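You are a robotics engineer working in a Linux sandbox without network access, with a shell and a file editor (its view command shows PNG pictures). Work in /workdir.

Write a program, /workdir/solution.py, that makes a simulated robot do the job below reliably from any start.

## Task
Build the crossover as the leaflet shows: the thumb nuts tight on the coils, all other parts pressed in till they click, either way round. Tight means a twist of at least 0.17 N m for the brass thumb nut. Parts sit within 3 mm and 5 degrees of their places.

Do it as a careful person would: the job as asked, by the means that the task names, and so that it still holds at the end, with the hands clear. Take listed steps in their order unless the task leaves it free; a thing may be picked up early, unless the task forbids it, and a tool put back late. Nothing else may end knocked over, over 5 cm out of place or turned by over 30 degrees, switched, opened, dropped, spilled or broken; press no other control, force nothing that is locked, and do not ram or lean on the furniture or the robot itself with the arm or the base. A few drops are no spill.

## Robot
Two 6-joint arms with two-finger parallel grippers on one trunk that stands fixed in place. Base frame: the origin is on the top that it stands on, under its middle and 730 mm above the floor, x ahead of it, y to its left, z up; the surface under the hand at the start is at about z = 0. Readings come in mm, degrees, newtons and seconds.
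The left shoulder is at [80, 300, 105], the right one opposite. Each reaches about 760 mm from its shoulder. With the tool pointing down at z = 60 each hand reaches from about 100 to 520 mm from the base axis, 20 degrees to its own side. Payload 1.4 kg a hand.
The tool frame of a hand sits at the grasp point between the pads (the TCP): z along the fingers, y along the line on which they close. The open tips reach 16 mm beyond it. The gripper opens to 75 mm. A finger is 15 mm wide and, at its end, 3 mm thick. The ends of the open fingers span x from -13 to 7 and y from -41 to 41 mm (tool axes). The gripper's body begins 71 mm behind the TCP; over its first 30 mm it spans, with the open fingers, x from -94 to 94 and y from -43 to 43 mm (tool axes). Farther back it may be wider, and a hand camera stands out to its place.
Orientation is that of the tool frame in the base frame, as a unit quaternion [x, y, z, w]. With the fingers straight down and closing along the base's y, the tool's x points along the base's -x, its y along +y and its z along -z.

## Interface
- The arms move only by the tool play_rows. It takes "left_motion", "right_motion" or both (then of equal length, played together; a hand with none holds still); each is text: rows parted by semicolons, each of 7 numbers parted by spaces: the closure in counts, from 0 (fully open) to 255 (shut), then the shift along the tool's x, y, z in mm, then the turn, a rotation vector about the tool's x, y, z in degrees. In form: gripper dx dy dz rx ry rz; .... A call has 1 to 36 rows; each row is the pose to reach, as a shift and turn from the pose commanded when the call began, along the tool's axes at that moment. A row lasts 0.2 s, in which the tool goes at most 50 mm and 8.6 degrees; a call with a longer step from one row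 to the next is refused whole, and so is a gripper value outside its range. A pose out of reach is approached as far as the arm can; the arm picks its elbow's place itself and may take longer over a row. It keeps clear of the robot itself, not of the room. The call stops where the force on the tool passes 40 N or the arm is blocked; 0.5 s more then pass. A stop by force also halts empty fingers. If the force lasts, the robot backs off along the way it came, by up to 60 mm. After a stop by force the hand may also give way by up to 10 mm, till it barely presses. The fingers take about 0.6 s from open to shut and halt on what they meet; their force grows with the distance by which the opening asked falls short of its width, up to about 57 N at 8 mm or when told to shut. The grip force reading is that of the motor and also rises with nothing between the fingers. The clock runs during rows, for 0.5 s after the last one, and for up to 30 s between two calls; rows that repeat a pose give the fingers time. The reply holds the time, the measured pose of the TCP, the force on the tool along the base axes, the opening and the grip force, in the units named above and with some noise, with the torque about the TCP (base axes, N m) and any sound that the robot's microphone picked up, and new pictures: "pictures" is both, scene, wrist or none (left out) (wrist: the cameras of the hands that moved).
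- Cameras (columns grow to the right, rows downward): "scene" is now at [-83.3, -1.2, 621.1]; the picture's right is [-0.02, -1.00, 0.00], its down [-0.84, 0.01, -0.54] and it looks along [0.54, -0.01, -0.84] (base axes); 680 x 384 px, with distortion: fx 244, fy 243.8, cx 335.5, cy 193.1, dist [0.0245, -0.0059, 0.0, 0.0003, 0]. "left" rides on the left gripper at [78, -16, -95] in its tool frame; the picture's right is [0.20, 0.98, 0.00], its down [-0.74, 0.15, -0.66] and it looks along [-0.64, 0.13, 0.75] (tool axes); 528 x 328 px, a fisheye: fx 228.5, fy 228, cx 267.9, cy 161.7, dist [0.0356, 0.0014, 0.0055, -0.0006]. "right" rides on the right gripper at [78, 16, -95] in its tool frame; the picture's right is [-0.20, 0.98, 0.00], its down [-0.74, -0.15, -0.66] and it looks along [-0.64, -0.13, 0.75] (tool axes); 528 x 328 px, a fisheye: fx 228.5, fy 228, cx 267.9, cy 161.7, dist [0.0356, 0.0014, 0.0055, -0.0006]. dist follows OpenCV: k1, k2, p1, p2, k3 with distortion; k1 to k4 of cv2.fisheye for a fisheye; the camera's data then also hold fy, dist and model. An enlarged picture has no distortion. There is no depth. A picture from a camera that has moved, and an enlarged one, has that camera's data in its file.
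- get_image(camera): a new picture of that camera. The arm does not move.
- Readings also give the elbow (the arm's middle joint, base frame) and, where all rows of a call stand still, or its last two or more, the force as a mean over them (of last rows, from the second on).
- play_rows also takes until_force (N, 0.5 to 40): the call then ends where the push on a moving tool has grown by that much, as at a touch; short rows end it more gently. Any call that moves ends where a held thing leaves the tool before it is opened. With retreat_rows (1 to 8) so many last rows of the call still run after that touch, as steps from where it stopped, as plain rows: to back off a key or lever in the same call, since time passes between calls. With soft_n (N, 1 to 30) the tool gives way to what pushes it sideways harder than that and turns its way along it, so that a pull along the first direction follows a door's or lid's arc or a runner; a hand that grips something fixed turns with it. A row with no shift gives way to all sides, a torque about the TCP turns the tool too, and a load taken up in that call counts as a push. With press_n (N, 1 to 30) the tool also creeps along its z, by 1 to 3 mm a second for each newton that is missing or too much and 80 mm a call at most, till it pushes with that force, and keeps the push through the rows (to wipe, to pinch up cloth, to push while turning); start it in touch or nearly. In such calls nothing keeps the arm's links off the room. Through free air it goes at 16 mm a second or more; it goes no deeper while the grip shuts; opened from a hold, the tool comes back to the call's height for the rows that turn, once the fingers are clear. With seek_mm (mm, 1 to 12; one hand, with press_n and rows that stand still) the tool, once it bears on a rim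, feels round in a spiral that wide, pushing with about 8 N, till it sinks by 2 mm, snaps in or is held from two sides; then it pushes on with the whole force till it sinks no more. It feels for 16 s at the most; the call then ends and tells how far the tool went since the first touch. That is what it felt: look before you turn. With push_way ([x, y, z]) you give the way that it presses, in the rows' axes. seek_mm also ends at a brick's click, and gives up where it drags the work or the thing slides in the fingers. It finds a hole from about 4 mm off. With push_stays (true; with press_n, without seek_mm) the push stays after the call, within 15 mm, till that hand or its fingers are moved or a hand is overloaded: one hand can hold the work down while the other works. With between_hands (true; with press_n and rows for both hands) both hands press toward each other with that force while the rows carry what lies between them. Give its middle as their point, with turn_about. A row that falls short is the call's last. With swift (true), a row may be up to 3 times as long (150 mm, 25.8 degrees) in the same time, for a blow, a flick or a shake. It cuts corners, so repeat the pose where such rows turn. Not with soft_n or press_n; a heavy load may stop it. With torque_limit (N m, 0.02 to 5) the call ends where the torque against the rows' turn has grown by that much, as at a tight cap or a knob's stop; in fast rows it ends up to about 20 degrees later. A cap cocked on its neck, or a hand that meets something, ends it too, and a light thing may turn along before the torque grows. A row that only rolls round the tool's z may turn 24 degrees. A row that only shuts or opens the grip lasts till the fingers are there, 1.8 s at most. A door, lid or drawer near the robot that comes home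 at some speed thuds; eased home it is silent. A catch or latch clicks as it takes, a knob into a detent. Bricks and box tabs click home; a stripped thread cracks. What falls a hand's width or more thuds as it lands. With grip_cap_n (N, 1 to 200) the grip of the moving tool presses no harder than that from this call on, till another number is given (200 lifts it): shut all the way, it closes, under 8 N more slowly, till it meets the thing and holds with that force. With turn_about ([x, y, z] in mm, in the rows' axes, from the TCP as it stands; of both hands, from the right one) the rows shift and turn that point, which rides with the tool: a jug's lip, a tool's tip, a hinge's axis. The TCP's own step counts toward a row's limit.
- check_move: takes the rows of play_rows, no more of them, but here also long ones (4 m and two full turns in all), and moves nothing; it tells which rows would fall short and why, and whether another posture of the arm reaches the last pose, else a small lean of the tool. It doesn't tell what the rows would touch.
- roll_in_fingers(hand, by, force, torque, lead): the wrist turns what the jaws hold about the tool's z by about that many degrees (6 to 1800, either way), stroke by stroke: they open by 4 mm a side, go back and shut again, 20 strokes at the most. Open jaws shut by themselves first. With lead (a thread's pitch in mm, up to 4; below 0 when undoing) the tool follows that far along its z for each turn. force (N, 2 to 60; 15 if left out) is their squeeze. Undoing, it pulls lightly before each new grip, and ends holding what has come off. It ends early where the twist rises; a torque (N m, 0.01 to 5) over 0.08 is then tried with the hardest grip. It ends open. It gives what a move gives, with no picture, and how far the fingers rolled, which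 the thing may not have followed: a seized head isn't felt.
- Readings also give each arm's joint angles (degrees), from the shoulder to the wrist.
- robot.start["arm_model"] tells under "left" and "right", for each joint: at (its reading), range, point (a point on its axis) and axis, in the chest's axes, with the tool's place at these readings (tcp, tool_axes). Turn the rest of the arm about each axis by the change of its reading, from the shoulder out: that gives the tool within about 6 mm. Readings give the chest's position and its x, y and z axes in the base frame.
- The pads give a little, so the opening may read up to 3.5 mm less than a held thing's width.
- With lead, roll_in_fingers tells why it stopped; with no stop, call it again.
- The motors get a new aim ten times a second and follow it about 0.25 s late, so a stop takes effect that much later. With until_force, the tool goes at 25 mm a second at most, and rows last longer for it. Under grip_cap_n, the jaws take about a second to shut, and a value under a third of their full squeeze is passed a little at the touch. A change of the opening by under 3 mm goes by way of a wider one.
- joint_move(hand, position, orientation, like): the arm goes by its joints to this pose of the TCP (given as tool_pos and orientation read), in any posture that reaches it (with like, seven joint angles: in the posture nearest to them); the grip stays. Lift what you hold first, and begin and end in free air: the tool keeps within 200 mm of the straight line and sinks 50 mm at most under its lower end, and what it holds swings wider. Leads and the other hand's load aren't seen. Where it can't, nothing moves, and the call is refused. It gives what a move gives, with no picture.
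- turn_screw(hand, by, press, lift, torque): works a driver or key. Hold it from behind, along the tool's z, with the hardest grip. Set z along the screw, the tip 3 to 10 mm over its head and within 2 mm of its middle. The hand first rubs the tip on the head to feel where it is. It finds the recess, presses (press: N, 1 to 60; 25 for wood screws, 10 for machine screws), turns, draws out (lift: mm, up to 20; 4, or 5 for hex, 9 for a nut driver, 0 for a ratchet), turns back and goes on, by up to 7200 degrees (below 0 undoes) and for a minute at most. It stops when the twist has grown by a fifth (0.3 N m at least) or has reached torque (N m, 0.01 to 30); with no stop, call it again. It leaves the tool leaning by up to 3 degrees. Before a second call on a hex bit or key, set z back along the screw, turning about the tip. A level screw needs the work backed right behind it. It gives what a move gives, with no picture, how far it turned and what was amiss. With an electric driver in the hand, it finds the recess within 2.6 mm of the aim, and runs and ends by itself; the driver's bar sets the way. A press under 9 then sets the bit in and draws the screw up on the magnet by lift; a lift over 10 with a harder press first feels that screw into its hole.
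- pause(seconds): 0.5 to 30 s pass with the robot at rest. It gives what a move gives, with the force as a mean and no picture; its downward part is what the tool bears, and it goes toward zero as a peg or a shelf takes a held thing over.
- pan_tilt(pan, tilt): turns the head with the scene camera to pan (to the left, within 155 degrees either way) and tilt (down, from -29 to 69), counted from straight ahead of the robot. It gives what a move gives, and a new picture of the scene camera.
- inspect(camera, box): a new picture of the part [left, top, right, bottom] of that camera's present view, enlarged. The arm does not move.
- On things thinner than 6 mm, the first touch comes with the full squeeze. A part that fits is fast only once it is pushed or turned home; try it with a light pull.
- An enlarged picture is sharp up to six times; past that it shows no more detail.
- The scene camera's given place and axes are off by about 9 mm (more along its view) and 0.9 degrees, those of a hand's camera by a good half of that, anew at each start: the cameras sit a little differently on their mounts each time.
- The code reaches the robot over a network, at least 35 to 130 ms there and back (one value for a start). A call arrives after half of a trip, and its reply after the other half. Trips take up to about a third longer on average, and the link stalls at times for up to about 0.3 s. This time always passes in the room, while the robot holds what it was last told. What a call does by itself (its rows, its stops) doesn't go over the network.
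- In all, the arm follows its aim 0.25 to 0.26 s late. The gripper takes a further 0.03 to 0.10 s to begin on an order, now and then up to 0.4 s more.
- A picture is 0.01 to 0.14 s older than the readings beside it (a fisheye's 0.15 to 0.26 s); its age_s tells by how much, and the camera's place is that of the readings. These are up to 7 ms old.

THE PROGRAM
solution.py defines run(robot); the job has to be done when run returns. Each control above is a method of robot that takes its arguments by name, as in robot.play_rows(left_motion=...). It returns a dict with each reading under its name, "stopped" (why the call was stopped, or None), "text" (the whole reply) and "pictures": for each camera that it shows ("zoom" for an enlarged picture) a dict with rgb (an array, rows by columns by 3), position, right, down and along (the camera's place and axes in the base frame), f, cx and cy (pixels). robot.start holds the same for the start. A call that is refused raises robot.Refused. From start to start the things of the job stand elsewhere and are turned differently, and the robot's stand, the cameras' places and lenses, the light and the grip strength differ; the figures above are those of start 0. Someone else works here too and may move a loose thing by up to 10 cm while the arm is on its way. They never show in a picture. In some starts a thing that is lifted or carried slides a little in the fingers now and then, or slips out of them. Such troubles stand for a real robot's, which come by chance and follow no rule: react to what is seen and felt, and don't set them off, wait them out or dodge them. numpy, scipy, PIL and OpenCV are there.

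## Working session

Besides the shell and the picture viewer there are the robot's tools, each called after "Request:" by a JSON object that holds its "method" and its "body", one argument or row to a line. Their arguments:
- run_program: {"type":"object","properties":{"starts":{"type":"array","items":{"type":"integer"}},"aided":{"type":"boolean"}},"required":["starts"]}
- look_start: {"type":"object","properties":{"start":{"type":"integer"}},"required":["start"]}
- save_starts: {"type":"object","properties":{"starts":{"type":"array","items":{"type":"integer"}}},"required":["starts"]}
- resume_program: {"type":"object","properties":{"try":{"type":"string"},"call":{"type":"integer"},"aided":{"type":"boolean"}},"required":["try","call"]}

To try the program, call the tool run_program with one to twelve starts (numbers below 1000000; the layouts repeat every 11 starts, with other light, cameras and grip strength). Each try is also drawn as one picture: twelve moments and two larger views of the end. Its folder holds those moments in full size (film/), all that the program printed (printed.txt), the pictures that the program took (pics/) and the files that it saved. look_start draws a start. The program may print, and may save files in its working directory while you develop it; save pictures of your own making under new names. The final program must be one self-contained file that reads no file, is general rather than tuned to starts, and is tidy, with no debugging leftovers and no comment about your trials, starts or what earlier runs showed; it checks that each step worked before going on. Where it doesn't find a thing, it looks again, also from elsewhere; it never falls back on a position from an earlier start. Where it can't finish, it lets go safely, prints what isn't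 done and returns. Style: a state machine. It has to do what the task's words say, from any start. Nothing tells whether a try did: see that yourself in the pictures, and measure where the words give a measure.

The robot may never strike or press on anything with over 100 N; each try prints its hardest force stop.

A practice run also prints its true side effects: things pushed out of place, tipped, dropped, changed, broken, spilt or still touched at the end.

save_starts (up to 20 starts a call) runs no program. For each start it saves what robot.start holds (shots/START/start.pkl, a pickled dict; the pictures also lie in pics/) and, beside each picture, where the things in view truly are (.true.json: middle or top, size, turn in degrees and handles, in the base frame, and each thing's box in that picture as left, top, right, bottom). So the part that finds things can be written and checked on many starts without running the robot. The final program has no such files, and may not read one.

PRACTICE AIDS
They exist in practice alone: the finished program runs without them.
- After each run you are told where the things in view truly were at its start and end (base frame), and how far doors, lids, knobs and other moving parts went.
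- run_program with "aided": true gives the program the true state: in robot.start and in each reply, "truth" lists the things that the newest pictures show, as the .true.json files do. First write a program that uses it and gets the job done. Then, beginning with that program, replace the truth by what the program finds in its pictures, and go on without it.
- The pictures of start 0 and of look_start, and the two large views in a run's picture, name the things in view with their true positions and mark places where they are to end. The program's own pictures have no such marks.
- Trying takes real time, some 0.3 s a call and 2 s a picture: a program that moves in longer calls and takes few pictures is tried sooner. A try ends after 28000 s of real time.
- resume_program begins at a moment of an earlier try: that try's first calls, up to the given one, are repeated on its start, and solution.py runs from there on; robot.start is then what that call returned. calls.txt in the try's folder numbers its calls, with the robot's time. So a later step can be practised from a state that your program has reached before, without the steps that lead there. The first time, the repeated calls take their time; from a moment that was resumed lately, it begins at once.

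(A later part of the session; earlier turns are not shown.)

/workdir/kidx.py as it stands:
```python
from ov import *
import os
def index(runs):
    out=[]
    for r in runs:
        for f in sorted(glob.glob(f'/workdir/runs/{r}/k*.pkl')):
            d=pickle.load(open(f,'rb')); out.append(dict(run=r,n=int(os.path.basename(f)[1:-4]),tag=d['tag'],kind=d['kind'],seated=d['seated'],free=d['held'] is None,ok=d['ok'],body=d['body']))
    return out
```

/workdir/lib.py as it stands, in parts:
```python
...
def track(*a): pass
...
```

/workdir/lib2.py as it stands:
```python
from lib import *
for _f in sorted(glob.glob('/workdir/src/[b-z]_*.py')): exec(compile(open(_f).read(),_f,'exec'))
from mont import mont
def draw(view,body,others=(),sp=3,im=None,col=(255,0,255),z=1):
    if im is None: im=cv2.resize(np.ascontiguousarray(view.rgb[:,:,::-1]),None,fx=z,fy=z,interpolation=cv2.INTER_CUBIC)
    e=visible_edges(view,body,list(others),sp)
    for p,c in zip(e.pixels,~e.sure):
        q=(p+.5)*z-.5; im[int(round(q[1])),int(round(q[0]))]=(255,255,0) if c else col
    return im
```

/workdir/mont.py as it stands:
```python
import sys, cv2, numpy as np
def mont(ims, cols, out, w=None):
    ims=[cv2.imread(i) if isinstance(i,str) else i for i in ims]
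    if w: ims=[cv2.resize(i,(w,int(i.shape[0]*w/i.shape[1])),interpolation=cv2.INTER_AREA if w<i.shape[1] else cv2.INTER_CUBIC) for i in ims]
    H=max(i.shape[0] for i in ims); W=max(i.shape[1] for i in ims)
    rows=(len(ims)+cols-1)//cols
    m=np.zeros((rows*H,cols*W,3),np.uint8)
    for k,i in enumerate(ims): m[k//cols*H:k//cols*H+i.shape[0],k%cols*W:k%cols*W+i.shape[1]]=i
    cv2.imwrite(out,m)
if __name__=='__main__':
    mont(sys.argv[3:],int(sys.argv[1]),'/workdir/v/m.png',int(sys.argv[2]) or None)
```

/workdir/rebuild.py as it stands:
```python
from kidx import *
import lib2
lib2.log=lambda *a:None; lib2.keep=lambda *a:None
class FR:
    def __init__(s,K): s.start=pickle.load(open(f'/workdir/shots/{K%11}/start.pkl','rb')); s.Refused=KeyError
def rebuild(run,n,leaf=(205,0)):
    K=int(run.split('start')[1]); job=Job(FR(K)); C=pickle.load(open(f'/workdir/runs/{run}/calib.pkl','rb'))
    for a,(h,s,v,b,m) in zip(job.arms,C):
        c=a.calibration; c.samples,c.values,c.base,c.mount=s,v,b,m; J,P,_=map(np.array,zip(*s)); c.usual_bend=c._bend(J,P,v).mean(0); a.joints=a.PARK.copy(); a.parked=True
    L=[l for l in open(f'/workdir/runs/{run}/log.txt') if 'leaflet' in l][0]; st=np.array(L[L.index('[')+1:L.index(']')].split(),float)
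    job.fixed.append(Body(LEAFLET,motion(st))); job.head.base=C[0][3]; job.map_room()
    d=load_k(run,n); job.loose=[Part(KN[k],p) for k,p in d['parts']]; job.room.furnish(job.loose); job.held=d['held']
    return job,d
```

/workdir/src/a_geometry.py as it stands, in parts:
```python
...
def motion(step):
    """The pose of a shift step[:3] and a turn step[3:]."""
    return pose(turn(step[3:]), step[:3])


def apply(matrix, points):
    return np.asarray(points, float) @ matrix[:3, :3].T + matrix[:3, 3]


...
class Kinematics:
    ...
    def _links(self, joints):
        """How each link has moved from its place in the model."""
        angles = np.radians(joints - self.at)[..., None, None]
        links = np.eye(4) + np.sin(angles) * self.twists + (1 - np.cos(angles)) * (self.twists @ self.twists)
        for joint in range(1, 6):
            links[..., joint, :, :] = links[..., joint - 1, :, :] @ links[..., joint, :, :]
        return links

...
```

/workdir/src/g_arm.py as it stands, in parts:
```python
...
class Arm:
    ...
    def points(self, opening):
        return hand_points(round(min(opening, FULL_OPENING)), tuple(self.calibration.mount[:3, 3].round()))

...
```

```bash
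cd /workdir; for s in 212 220 215; do echo == $s; awk '/BANISHED/{f=1} f{print} /TROUBLE/{if(f){n=1}} n{if(n++>3)exit}' runs/048_start$s/log.txt | grep -v "None$\|found\|overview\|\[choose\|\[calib\|\[survey" | sed 's/Approach(spare.*skew/skew/; s/  */ /g' | cut -c1-175 | tail -28; done
```

```text
== 212
 mv left err [-1.95 1.51 1.63] dq [-0.02 -0.09 -0.49 0.53 0.48 -0.08] F [0.2, -1.4, -3.4] w 75.3
[search] t=144
[search] t=153
 travel left share 0 spare 2.0
 mv left err [ 0.03 -1.53 -0.19] dq [-0.05 0.47 -0.1 0.2 -0.54 0.11] F [1.1, -0.2, 0.1] w 75.3 #26
 travel left share 0 spare 2.0
 mv left err [ 1.77 1.09 -0.54] dq [-0.77 -0.35 0.37 -0.45 -0.4 -0.8 ] F [-0.4, 0.6, -0.9] w 75.3 #27
 travel left share 0 spare 0.8
 mv left err [ 0.97 -0.28 -2.22] dq [ 0.65 0.35 0.3 -0.45 0.62 0.76] F [-1.6, 1.4, 0.1] w 75.3 #28
 size cue thumb nut [-0.07 0.13 -0.48]
 plan thumb nut [-236. 238. -11. 67. -12. -18.] left 25 46.0 [-230. 228. 6. 26. 20. 17.] cost 46.9 False [-126. 100. -1. -9. -7. -165.] skew=(2, 0, 2))
[look] t=171
 travel left share 0 spare 2.0
 mv left err [ 0. 0.94 -1.08] dq [-0.49 -0.15 0.29 -0.42 -0.05 -0.64] F [0.8, -0.1, -0.1] w 46.0 #29
 size cue thumb nut [ 0.02 0.15 -0.2 ]
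 seen 0.74 0.86 [ 1.59 -0.96 -2.07] tilt 0.0
 plan thumb nut [-235. 237. -13. 0. 0. -20.] left 25 48.0 [-227. 233. 7. 21. 24. 16.] cost 27.9 True [40. 85. 40. 0. 0. 0.] skew=(-2, 0, -1))
[grasp] t=177
 mv left err [1.52 0.1 0.26] dq [-0.26 -0.1 -0.23 -0.04 0.01 -0.08] F [0.2, -0.3, 0.2] w 48.1
 mv left err [-0.35 -0.29 -0.37] dq [ 0.02 0.19 0.04 -0.03 -0.1 0.07] F [2.6, -0.8, 0.3] w 48.1
 mv left err [-1.31 0.71 0.92] dq [-0.29 -0.26 0.13 0.26 -0.04 -0.26] F [-0.1, -0.8, -0.1] w 48.1
 mv left err [-0.39 0.07 0.02] dq [-0.19 0.13 0. 0.03 -0.15 -0.3 ] F [0.8, 0.2, -0.4] w 48.1
 down [-0.89 0.16 -0.1 ]
 mv left err [-0.9 0.04 1.58] dq [ 0.1 0.1 -0.18 0.56 -0.01 -0.04] F [1.1, 0.3, 0.2] w 0.0
TROUBLE the fingers are 0 mm apart on a part 25 mm wide
[recover] t=186
 mv left err [ 0.35 -0.52 0.82] dq [ 0.17 -0.01 -0.21 0.24 -0.06 0.04] F [-0.1, 0.0, -0.1] w 0.0
 mv left err [ 0.34 -0.84 0.82] dq [ 0.31 0.02 -0.22 0.25 -0.1 0.05] F [-1.1, -0.2, 0.3] w 7.9
== 220
 size cue small coil [0. 0. 0.]
[search] t=138
 travel left share 0 spare 55.5
 mv left err [-1.36 2.36 2.48] dq [-0.69 -0.24 -0.27 0.04 -0.15 -0.3 ] F [-0.2, -2.6, -2.5] w 74.9
[search] t=145
[search] t=155
 travel left share 0 spare 81.9
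 mv left err [-1.84 -0.56 -1.4 ] dq [0.23 0.02 0.09 0.39 0.33 0.01] F [0.0, -0.6, 0.7] w 74.9 #26
 travel left share 0 spare 14.1
 mv left err [-0.45 -1.35 -0.39] dq [ 0.16 -0.02 0.09 -0.28 -0.23 0.04] F [0.5, 1.0, 1.2] w 74.9 #27
 travel left share 0 spare 13.3
 mv left err [-0.59 -0.3 -0.69] dq [ 0.14 -0.05 0.19 -0.03 0.09 0.09] F [0.0, -0.1, 1.3] w 74.9 #28
 size cue small coil [0. 0. 0.]
 plan small coil [-235. 296. -11. 0. -0. 0.] left 38 57.0 [-229. 299. 3. -14. 22. 3.] cost 24.7 True [ 40. -60. 11. 0. 0. 0.] skew=(2, 0, 0))
[look] t=176
 travel left share 0.5 spare -7.3
 mv left err [7.25 0.52 4.01] dq [ 1.77 -1.81 -0.85 0.02 -0.01 -0.2 ] F [-0.5, -4.6, 3.4] w 56.9 #29
 size cue small coil [ 0.04 -0.03 -0.24]
 seen 0.94 0.92 [ 0.05 0.06 -0.13] tilt 0.0
 plan small coil [-235. 296. -11. -0. -0. -0.] left 38 57.0 [-229. 300. 3. -14. 22. 3.] cost 24.6 True [ 40. -60. 11. 0. 0. 0.] skew=(2, 0, 0))
[grasp] t=182
 mv left err [ 6.88 -0.03 5.54] dq [ 1.85 -1.66 -1.11 0.56 0.02 0.23] F [2.0, -6.0, 4.6] w 56.9
 mv left err [ 6.67 -0.02 5.33] dq [ 1.76 -1.62 -1.07 0.54 -0.03 0.13] F [2.0, -8.1, 5.5] w 56.9
 ! {'stopped': 'stopped in row 3 (left hand): the arm was blocked (forearm on something outside); the commanded pose is now the measured one'}
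 mv left err [ 5.07 4.76 32.98] dq [ 0.65 -5. -4.94 7.71 0.79 -0.56] F [-0.8, -1.1, 2.1] w 56.9
TROUBLE the left arm was stopped: stopped in row 3 (left hand): the arm was blocked (forearm on something outside); the commanded pose is now the measured one
[recover] t=188
 mv left err [-1.47 -1.78 -0.57] dq [ 0.04 0.79 0.08 0.33 -0.27 0.03] F [0.8, -6.1, 3.7] w 56.9
== 215
BANISHED
 travel right share 0 spare 15.2
 mv right err [-0.82 -0.96 1.34] dq [-1.12 -0.19 -0.09 -0.02 -1.11 -0.06] F [-0.3, 1.5, 1.0] w 42.8
 plan fuse [-226. -339. -11. -0. -0. 47.] right 28 55.0 [-218. -340. 2. -2. 32. -18.] cost 32.6 False [-126. -55. -0. -0. -0. 30.] skew=(2, 0, -2))
[look] t=96
 travel right share 0 spare 2.0
 mv right err [-0.83 -0.86 -0.31] dq [ 0.98 0.28 -0.05 0.09 0.8 0.06] F [1.1, -1.0, 1.0] w 54.6 #20
 size cue fuse [-0.03 0.58 2.43]
 seen 0.82 0.96 [0.03 1.5 1.61] tilt 0.0
 plan fuse [-226. -337. -10. 0. 0. 47.] right 28 55.0 [-218. -338. 3. -2. 32. -18.] cost 32.3 False [-126. -55. -0. -0. 0. 30.] skew=(2, 0, -2))
[grasp] t=107
 mv right err [-0.41 -0.29 -0.6 ] dq [ 0.12 0.11 0.1 -0.12 0.16 -0.01] F [0.7, 0.1, 0.9] w 54.6
 mv right err [-0.52 -0.67 0.1 ] dq [-0.22 -0.34 0.2 -0.04 0.15 0.09] F [0.3, 0.7, 1.2] w 54.6
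 down [-0.52 -0.63 0.11]
 mv right err [-1.94 -0.86 0.74] dq [-0.23 -0.19 0.26 0.24 0.14 -0.15] F [0.2, -0.3, 0.6] w 28.6
 near ['0.24/-53', '0.25/-52', '0.27/-50'] moved [0.06 0.47 0.44] turned [-0.46 -1.49 0.88] #21
TROUBLE the fuse does not show where it should
[recover] t=113
 mv right err [ 0.22 -0.23 -0.47] dq [ 0.22 -0.01 0.01 -0.14 0.17 -0.1 ] F [-0.9, -0.1, -1.0] w 28.6
 travel right share 0 spare 2.0
```

```bash
cd /workdir && export OMP_NUM_THREADS=1; cat > t6.py <<'E'
from rebuild import *
job,d=rebuild('048_start220',3); K=job.arms[0].kinematics
def pts(q):
    L=K._links(q); return apply(L[1],K.points[2]).round(),apply(L[2],K.points[3]).round()
for t in pickle.load(open('runs/048_start220/track.pkl','rb')):
    if 178<t['t']<189: print(t['q'].round(),*pts(t['q']),t['force'])
for r in sorted(glob.glob('runs/03[678]_start2*')+glob.glob('runs/04[5-8]_start*')):
    T=pickle.load(open(r+'/track.pkl','rb')); L=[t for t in T if t['hand']=='left']; R=[t for t in T if t['hand']=='right']
    t=max(L,key=lambda t:t['q'][0]); print(r[5:],t['q'][:4].round(),*pts(t['q']),(t['q']-t['aim'])[:3].round(1),'right',round(min(t['q'][0] for t in R)))
E
python t6.py; python - <<'E'
import cv2
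im=cv2.imread('/workdir/runs/048_start220/film.png'); print(im.shape); h=im.shape[0]; cv2.imwrite('/workdir/v/m.png',cv2.resize(im,None,fx=.7,fy=.7,interpolation=cv2.INTER_AREA))
E
```

```text
[-29.  -1. 130.  79.  89. -32.] [ 75. 308. 369.] [273. 418. 258.] [-0.5, -4.6, 3.4]
[-29.  -0. 131.  79.  89. -31.] [ 77. 309. 369.] [274. 419. 256.] [2.0, -6.0, 4.6]
[-29.  -0. 131.  79.  89. -31.] [ 77. 309. 369.] [274. 419. 256.] [2.0, -8.1, 5.5]
[-29.  -1. 131.  79.  89. -31.] [ 74. 308. 369.] [273. 417. 258.] [-0.8, -1.1, 2.1]
[-29.  -0. 130.  80.  89. -31.] [ 77. 309. 369.] [274. 420. 258.] [0.8, -6.1, 3.7]
036_start204 [66. 19. 99. 69.] [102. 205. 355.] [203. -19. 297.] [ 0.2 -0.1  0.9] right -16
036_start205 [ 68.  -5. 119.  64.] [ 59. 302. 368.] [154.  73. 322.] [ 0.   0.3 -0.8] right -6
036_start207 [63. 34. 79. 67.] [135. 150. 324.] [248. -72. 283.] [ 0.1 -0.1 -0.4] right -1
036_start208 [ 73.  13. 112.  55.] [ 82. 224. 362.] [149.  -0. 270.] [0.  0.2 0. ] right -15
037_start206 [68. 18. 99. 68.] [ 97. 207. 357.] [188. -21. 301.] [-0.1 -0.2  0.2] right -15
037_start209 [ 58.  17. 106.  61.] [111. 219. 358.] [238.  17. 275.] [-0.1  0.4 -0.3] right -8
037_start210 [77. 35. 78. 60.] [ 98. 133. 321.] [ 153. -110.  279.] [-0.  -0.5  0.6] right -3
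037_start211 [ 68.  10. 117.  55.] [ 85. 240. 365.] [173.  26. 265.] [0.2 0.1 0.2] right -15
037_start212 [60. 24. 80. 73.] [125. 188. 345.] [251. -30. 343.] [ 0.3  0.4 -0.6] right -2
037_start213 [68. 17. 99. 67.] [ 96. 212. 358.] [189. -17. 305.] [ 0.1 -0.5  0.3] right 0
037_start214 [66. 19. 97. 70.] [102. 204. 355.] [201. -23. 304.] [ 0.1 -0.  -0.6] right -9
037_start215 [ 74.  20. 113.  33.] [ 90. 195. 354.] [151. -18. 233.] [-0.3  0.3  0.3] right -16
038_start216 [ 73.  24. 117.  73.] [ 98. 176. 345.] [156. -15. 192.] [0.  0.  0.1] right -6
038_start217 [66. 22. 85. 73.] [108. 192. 350.] [212. -37. 338.] [ 1.1  0.5 -0.5] right -13
038_start218 [ 65.   3. 117.  46.] [ 74. 269. 368.] [175.  49. 297.] [ 0.1 -0.1  0.6] right -1
038_start219 [ 80.  25. 124.  71.] [ 83. 170. 344.] [115.  -5. 165.] [ 1.3 -2.1 -0.7] right -15
038_start220 [ 58.  16. 106.  61.] [111. 220. 358.] [238.  18. 277.] [-0.1 -0.   0. ] right -8
038_start221 [79. 34. 69. 71.] [ 92. 137. 325.] [ 141. -111.  330.] [ 1.7 -0.5  0.3] right -3
038_start222 [70. 37. 71. 72.] [121. 134. 317.] [ 208. -103.  301.] [ 0.1  0.1 -1. ] right -15
038_start223 [ 65.   4. 116.  47.] [ 77. 264. 368.] [179.  44. 297.] [ 0.2  0.5 -0.4] right -1
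045_start223 [ 66.  -8. 127.  46.] [ 54. 313. 367.] [154.  92. 300.] [ 0.7 -0.2  0.6] right -6
045_start228 [66. 27. 84. 76.] [117. 173. 341.] [219. -55. 311.] [ 0.7 -0.1  0.1] right -1
046_start212 [ 57. -12. 132.  41.] [ 42. 328. 363.] [173. 125. 293.] [ 0.2 -0.2  0.4] right 0
046_start223 [ 80.  14. 102.  65.] [ 74. 218. 361.] [116. -25. 309.] [ 0.5 -0.3  0.7] right -13
047_start212 [ 76.  12. 123.  74.] [ 78. 225. 363.] [129.  16. 231.] [ 0.5 -0.3 -0.6] right -1
047_start220 [ 71. -22. 126.  74.] [ 35. 375. 350.] [115. 136. 350.] [-0.4  0.5 -0.2] right -22
047_start222 [ 67.  17. 100.  67.] [ 98. 210. 357.] [195. -16. 301.] [-0.2 -0.5  0.7] right -1
047_start228 [66. 26. 85. 75.] [115. 175. 342.] [216. -54. 311.] [ 0.6 -0.4  0.7] right -1
048_start212 [ 57. -12. 131.  42.] [ 41. 328. 363.] [173. 124. 295.] [ 0.2 -0.1  0. ] right -1
048_start215 [66. 18. 98. 70.] [101. 207. 356.] [202. -18. 301.] [ 0.1 -0.3  0.3] right -7
048_start220 [ 56. -11. 131.  42.] [ 42. 326. 364.] [179. 126. 293.] [-0.1 -0.3  0.4] right 0
048_start228 [66. 26. 84. 76.] [116. 175. 342.] [218. -54. 312.] [ 0.6 -0.3  0.4] right 0
(1000, 1280, 3)
```

View /workdir/v/m.png

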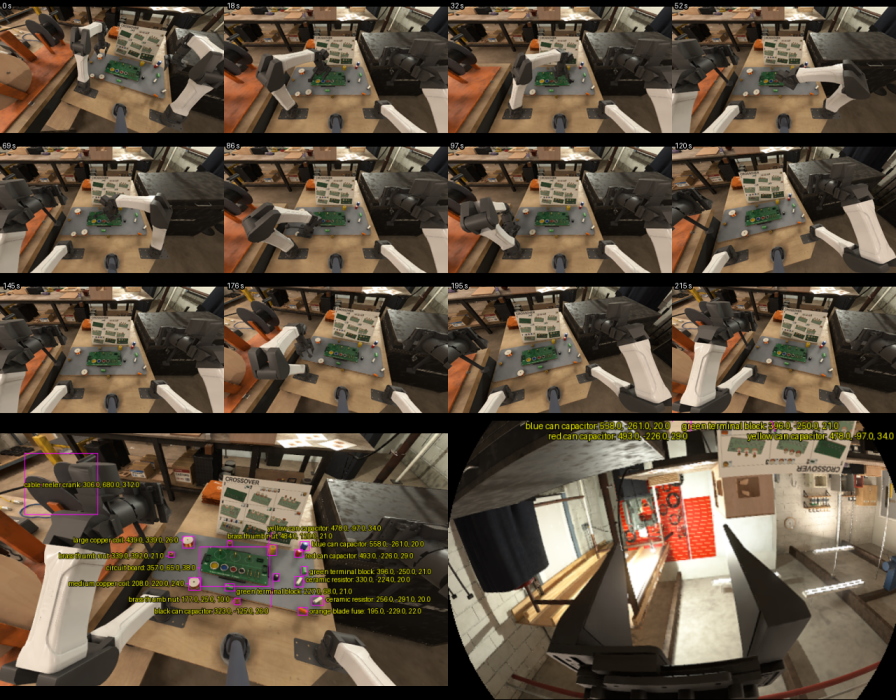

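```bash
cd /workdir && export OMP_NUM_THREADS=1; cat > t6.py <<'E'
from rebuild import *
job,d=rebuild('048_start220',3); K=job.arms[0].kinematics
for r in sorted(glob.glob('runs/03[5678]_start2*')+glob.glob('runs/045_start*')+glob.glob('runs/04[78]_start220')):
    T=pickle.load(open(r+'/track.pkl','rb')); L=[t for t in T if t['hand']=='left']; C=pickle.load(open(r+'/calib.pkl','rb'))[0]
    def w(t): return apply(C[3]@motion(C[2][4])@K._links(t['q']+C[2][0])[2],K.points[3])
    t=max(L,key=lambda t:w(t)[1]-max(0,abs(w(t)[0]+60)-60))
    if w(t)[1]>300: print(r[5:],t['q'].round(),w(t).round(),(t['tool']@(-40,0,-140,1))[:3].round(),(t['q']-t['aim'])[:3].round(1),t['sag'][0].round(1),t['force'])
E
python t6.py; python - <<'E'
import cv2,glob
from mont import mont
F=sorted(glob.glob('/workdir/runs/048_start220/film/*')); print([f.split('/')[-1] for f in F])
a=cv2.imread('/workdir/runs/048_start220/pics/000_scene.png'); b=cv2.imread([f for f in F if f.endswith(('png','jpg'))][9]); print(a.shape,b.shape)
mont([cv2.resize(i[:i.shape[0]*3//4,:i.shape[1]//2],(850,720),interpolation=cv2.INTER_CUBIC) for i in (a,b)],2,'/workdir/v/m.png')
E
```

```text
035_start200 [-40. -16. 146.  60.  70.  17.] [-168.  344.  226.] [-176.  324.  131.] [-0.3  0.3 -0. ] -0.2 [-1.4, 1.0, 0.3]
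035_start202 [-24. -13. 133.  66.  82.  37.] [-107.  313.  271.] [-119.  301.  172.] [ 0.   0.1 -0.1] -0.1 [-0.1, 0.3, 0.8]
036_start205 [-25. -16. 134.  61.  89.  38.] [-115.  316.  272.] [-118.  310.  173.] [-0.8 -0.3  0.3] -0.1 [0.3, 0.3, 0.9]
037_start209 [-19. -11. 138.  63.  84.  37.] [-120.  304.  243.] [-132.  293.  145.] [-0.2  0.2 -0.1] -0.3 [1.0, -0.1, -0.4]
037_start211 [-40. -16. 145.  61.  70.  17.] [-168.  345.  228.] [-175.  324.  132.] [-0.1 -0.   0.2] -0.1 [-0.5, 1.3, -1.0]
037_start213 [-20. -11. 131.  66.  84.  27.] [-92. 304. 270.] [-108.  294.  171.] [-0.1 -0.1  0.1] -0.0 [0.5, -0.7, 0.7]
038_start216 [-24. -17. 127.  68.  90.  40.] [-115.  312.  307.] [-116.  306.  205.] [-0.3 -0.5 -0. ] -0.0 [-1.0, -0.6, -0.3]
038_start217 [-13.  16.  98.  65.  89.   7.] [ 39. 307. 291.] [ 35. 305. 187.] [-0.2 -0.7  0.4] -0.1 [0.4, -0.3, 0.0]
038_start220 [-15.  18.  93.  74.  89. -19.] [ 25. 329. 309.] [ 21. 328. 206.] [-0.3 -0.8  0.4] -0.1 [-1.0, -0.5, -1.1]
038_start222 [-40. -16. 145.  61.  71.  17.] [-166.  347.  231.] [-175.  325.  135.] [-0.1  0.1 -0.2] -0.1 [-0.5, -0.5, 0.0]
045_start228 [-13.  16.  94.  69.  89.   7.] [ 41. 308. 308.] [ 37. 306. 206.] [-0.3 -0.3 -0.3] -0.0 [0.9, -0.3, 0.7]
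047_start220 [-21.   6. 129.  82.  94. -28.] [-65. 331. 217.] [-120.  314.  136.] [ 0.3 -0.1 -0. ] 0.0 [0.4, 0.7, -1.0]
048_start220 [-29.  -0. 130.  80.  89. -31.] [-94. 357. 239.] [-138.  335.  151.] [0.  0.8 0.1] -2.7 [0.8, -6.1, 3.7]
['00_0s.png', '01_18s.png', '02_32s.png', '03_52s.png', '04_69s.png', '05_86s.png', '06_97s.png', '07_120s.png', '08_145s.png', '09_176s.png', '10_195s.png', '11_215s.png']
(384, 680, 3) (400, 640, 3)
```

View /workdir/v/m.png

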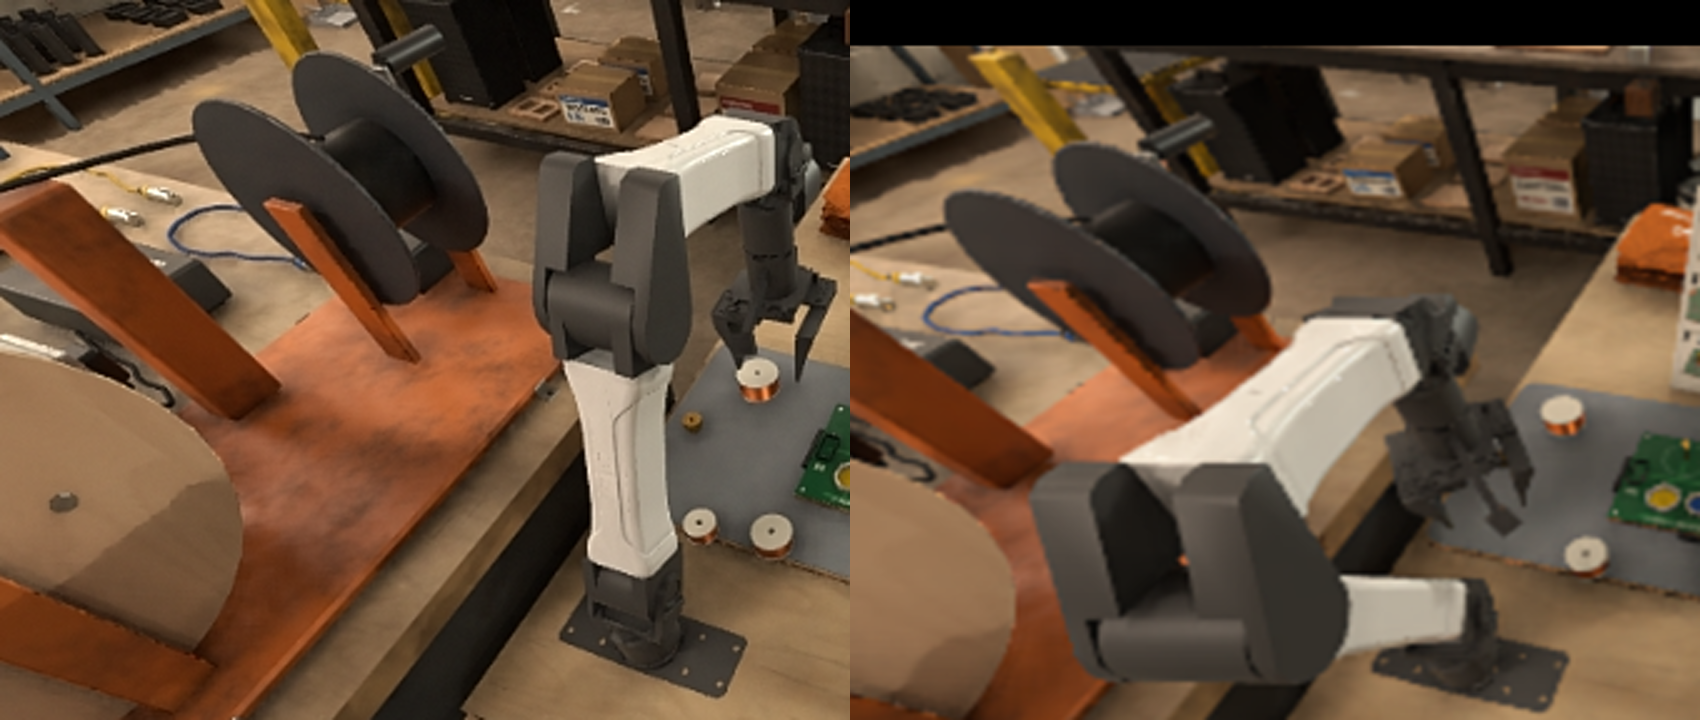

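```bash
cd /workdir && wc -l src/* && cat src/h_planner.py
```

```text
   216 src/a_geometry.py
   128 src/b_solids.py
   265 src/c_things.py
   249 src/d_vision.py
   229 src/e_finding.py
    89 src/f_room.py
   282 src/g_arm.py
   194 src/h_planner.py
    72 src/i_head.py
   786 src/j_job.py
  2510 total


# ----------------------------------------------------------------------------
# Planning grasps. A part that no single grasp takes from where it lies to its
# place is put down on the mat on the way, turned as needed, for a new grasp.
# ----------------------------------------------------------------------------

@dataclass
class Approach:
    """A way for the hand to come at a part."""
    spare: float  # what the fingers open beyond the part's width
    lift: float  # how far it goes straight down and up again
    least: float = 2.0  # the clearance that it needs
    cost: float = 0.0
    margin: float = 6.0  # what its joints keep from their limits
    skew: tuple = (0, 0, 0)  # steps by which it is turned against the part, which the fingers then set square

    def offset(self, width):
        """The hand's pose as seen from a square grasp. The wider the part, the smaller the steps."""
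        return shift(z=TIP) @ spin(*np.multiply(self.skew, min(11, 270 / width))) @ shift(z=-TIP)


@dataclass
class Move:
    """One carry: who grasps the part how, how it will lie in the tool, and the pose that it is taken to."""
    arm: Arm
    tool: np.ndarray
    width: float
    opening: float
    lift: float
    held: np.ndarray
    target: np.ndarray
    final: bool
    cost: float


class Planner:
    PITCH_STEP = 7.5
    PITCHES = np.arange(-180, 180, PITCH_STEP)
    DEPTHS = np.array([4.5, 3, 1.5, 0, -2])  # of the fingertips beyond the part's middle
    DEPTH_COSTS = np.array([0, 0.1, 0.25, 0.5, 1.5])
    TIPPING_COSTS = {0: 0.0, 1: 0.8, -1: 0.8, 2: 2.5, -2: 2.5}  # for letting go so many pitch steps off level
    REGRASP_COST = 5.0
    WIDE, NARROW = 15.0, 6.0  # what the fingers open beyond a part's width to take it and to leave it
    LIFT = 50.0
    APPROACHES = [Approach(WIDE, LIFT), Approach(9.0, LIFT, 1.0, 3.0), Approach(6.0, LIFT, -1.5, 12.0)]
    CORNERED_COST = 14.0
    SPOTS = [(x, y) for x, ys in ((-126, (-55, 20, -130, 100, -210)), (-40, (230, -230)), (60, (230, -230)),
                                  (126, (-55, 40, -150)), (-100, (300, -300))) for y in ys]

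    def __init__(self, arms, room):
        self.arms, self.room = arms, room

    @classmethod
    @functools.cache
    def grasps(cls, kind):
        """The widths across which a part can be held, and tool poses in its frame by width, pitch and depth."""
        middle = shift(z=kind.handle)
        frames = [(kind.size[1], middle), (kind.size[0], middle @ spin(z=90)), (kind.size[2], spin(x=90))]
        widths, frames = zip(*frames[::1 + kind.round])
        return widths, np.array([[[frame @ spin(y=180 + pitch) @ shift(z=depth - TIP) for depth in cls.DEPTHS]
                                  for pitch in cls.PITCHES] for frame in frames])

    @classmethod
    def cornered(cls):
        """Approaches to a part that is hard to get at: with a short lift, and leaning or turned against it."""
        return [Approach(usual.spare + 2 * abs(lean) + 4 * abs(twist), 28.0, usual.least,
                         cls.CORNERED_COST + usual.cost + lean ** 2 + 0.7 * twist ** 2, 3.0, (lean, 0, twist))
                for usual in cls.APPROACHES for lean in range(-2, 3) for twist in range(-2, 3)]

    def rate(self, arm, tools, opening, lift, exact=False, least=2.0, spare=6.0):
        """The cost of having the hand at each of these poses and lifting it from there; infinite where it can't.

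        Exact work asks for an upright hand and a view that is neither flat nor plumb. least is the
        clearance that the hand needs, spare the angle that its joints must keep from their limits.
        """
        costs = np.full(tools.shape[:-2], np.inf)
        sight = -tools[..., 2, :3] @ arm.calibration.mount[:3, 2]
        chosen = (tools[..., 2, 2] < -0.6) & (sight > 0.12)
        if exact:
            chosen &= (tools[..., 2, 2] < -0.83) & (sight > 0.42) & (sight < 0.96)
        if not chosen.any():
            return costs
        tools = tools[chosen]
        lifted = raised(tools, lift)
        margin = np.minimum(arm.margin(tools), arm.margin(lifted))
        wrists = (tools @ (-40, 0, -140, 1))[:, :2]
        for other in self.arms:
            if other is not arm:
                margin[norm(wrists - other.calibration.tool(other.PARK)[:2, 3]) < 205] = -1
        tight, roomy, gap = np.full((3, len(tools)), -np.inf)
        reachable = margin > spare
        tight[reachable], roomy[reachable] = self.room.clearance(tools[reachable], arm.points(opening))
        leaning = (tight >= least) & (np.abs(tools[:, 2, 1]) > 0.05)
        tight[leaning] = np.minimum(tight[leaning], self.room.clearance(lifted[leaning], arm.points(opening))[0])
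        gap[tight >= least] = 20
        folded = (tight >= least) & (norm((tools - arm.pedestal.pose)[:, :2, 3]) < 260)
        gap[folded] = np.minimum(arm.gap(tools[folded], opening), arm.gap(lifted[folded], opening))
        tilt, slant, lean = np.degrees([np.arccos(np.minimum(-tools[:, 2, 2], 1)),
                                        np.arccos(np.minimum(sight[chosen], 1)),
                                        np.arcsin(np.clip(tools[:, 2, 1], -1, 1))])
        cost = ((tilt / (19 if exact else 32)) ** 2 + (np.maximum(slant - 48, 0) / 16) ** 2 + (lean / 20) ** 2
                + (np.maximum(14 - margin, 0) / 10) ** 2 + (np.maximum(15 - gap, 0) / 5) ** 3
                + np.clip(4 - tight, 0, 2) / 3 + np.clip(3 - roomy, 0, 9) / 6)
        costs[chosen] = np.where(gap > -3, cost, np.inf)
        return costs

    def options(self, kind, matrix, approach, exact=False, stay=0.0):
        """For a part at a pose, the best tool pose and its cost by arm, closing axis, pitch and depth.

        stay weighs how far the arm would have to go from where it is.
        """
        widths, grasps = self.grasps(kind)
        offsets = np.array([approach.offset(width) for width in widths])
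        tools = matrix @ kind.symmetries[:, None, None, None] @ (grasps @ offsets[:, None, None])
        costs = np.array([np.stack([self.rate(arm, tools[:, axis], width + approach.spare, approach.lift, exact,
                                              approach.least, approach.margin) + approach.cost
                                    for axis, width in enumerate(widths)], 1) for arm in self.arms])
        if stay:
            for arm, cost in zip(self.arms, costs):
                finite = np.isfinite(cost)
                way = np.abs(arm.calibration.joints(tools[finite], rounds=0) - arm.joints).max(-1)
                cost[finite] += stay * np.minimum(np.nan_to_num(way, nan=180) / 30, 1 + 0.5 * arm.parked)
        best = costs.argmin(1)
        return tools[(best, *np.indices(best.shape)[1:])], costs.min(1)

    def spots(self, kind, others):
        """Spots on the mat with room for a part."""
        return [spot for spot in self.SPOTS
                if all(norm(other.position[:2] - spot) > kind.bound + other.kind.bound + 12 for other in others)]

    def takings(self, part, stay, failures):
        """The approaches to a part and the options for each. Those like a grasp that has failed cost more."""
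        for approaches in (self.APPROACHES, self.APPROACHES + self.cornered()):
            tools, costs = map(np.array, zip(*(self.options(part.kind, part.pose, approach, stay=stay)
                                               for approach in approaches)))
            for failed in failures:
                costs += 3 * (np.abs(tools - failed)[..., :3, :3].max((-1, -2)) < 0.3)
            if costs.min() < self.CORNERED_COST:
                break
        return approaches, tools, costs

    def plan(self, part, places, others, stay, failures=()):
        """The next move that takes a part towards one of these places, and that place."""
        kind, easy = part.kind, self.APPROACHES[0]
        approaches, tools, takings = self.takings(part, stay, failures)
        holding = self.DEPTH_COSTS + 1.2 * np.arange(takings.shape[2])[:, None, None]
        taking = takings.min(0) + holding
        goals = np.array([self.options(kind, place.pose, Approach(self.NARROW, place.hover), True)[1]
                          for place in places])
        finishing = goals.min(0)
        onward, rests = finishing, []
        if (taking + finishing).min() > self.REGRASP_COST:
            rests = [shift(*spot, MAT_TOP + kind.below(rest)) @ rest
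                     for spot in self.spots(kind, others)[:9] for rest in kind.rests(30, kind.reversible)]
            level = np.array([self.options(kind, rest, easy)[1] for rest in rests])
            slender = np.reshape([kind.below(rest) > 1.2 * kind.size[1] for rest in rests], (-1, 1, 1, 1, 1))
            leaving = np.array([np.roll(level, -steps, axis=3) + cost * (1 + 3 * slender)
                                for steps, cost in self.TIPPING_COSTS.items()])
            for _ in range(3):
                ahead = (level + holding + onward).reshape(len(rests), -1).min(1)
                detours = leaving + self.REGRASP_COST + ahead[:, None, None, None, None]
                onward = np.minimum(finishing, detours.min((0, 1)))
        total = taking + onward
        grasp = np.unravel_index(total.argmin(), total.shape)
        if not np.isfinite(total[grasp]):
            return None, None
        arm, axis, pitch, depth = grasp
        place = places[goals[(slice(None), *grasp)].argmin()]
        chosen, width = takings[(slice(None), *grasp)].argmin(), self.grasps(kind)[0][axis]
        approach, tool = approaches[chosen], tools[(chosen, *grasp)]
        move = Move(self.arms[arm], tool, width, width + approach.spare, approach.lift,
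                    approach.offset(width) @ inverse(tool) @ part.pose, place.pose, True, total[grasp])
        move.approach = approach  #DEV
        if onward[grasp] < finishing[grasp]:
            tipping, rest = np.unravel_index(detours[(..., *grasp)].argmin(), detours.shape[:2])
            pitch = (pitch + list(self.TIPPING_COSTS)[tipping]) % len(self.PITCHES)
            target = self.options(kind, rests[rest], easy)[0][arm, axis, pitch, depth] @ move.held
            move.target, move.final = shift(z=MAT_TOP + kind.below(target) - target[2, 3]) @ target, False
        return move, place

    def stroke(self, place, opening):
        """The arm and the tool poses for the longest clockwise stroke round a nut's axis."""
        turns = np.array([spin(z=-angle) for angle in np.arange(0, 720, self.PITCH_STEP)])
        best, found = -np.inf, (None, None)
        for arm, pitch in itertools.product(self.arms, np.flatnonzero(np.abs(self.PITCHES) < 25)):
            tools = place.pose @ turns @ self.grasps(place.kind)[1][0, pitch, 0]
            costs = self.rate(arm, tools, opening, place.hover, True)
            runs, count = ndimage.label(np.isfinite(costs))
            for run in (np.flatnonzero(runs == number + 1) for number in range(count)):
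                merit = len(run) - 3 * costs[run].mean() - 2 * arm.parked
                if 8 < len(run) <= len(turns) / 2 and merit > best:
                    best, found = merit, (arm, tools[run])
        return found
```

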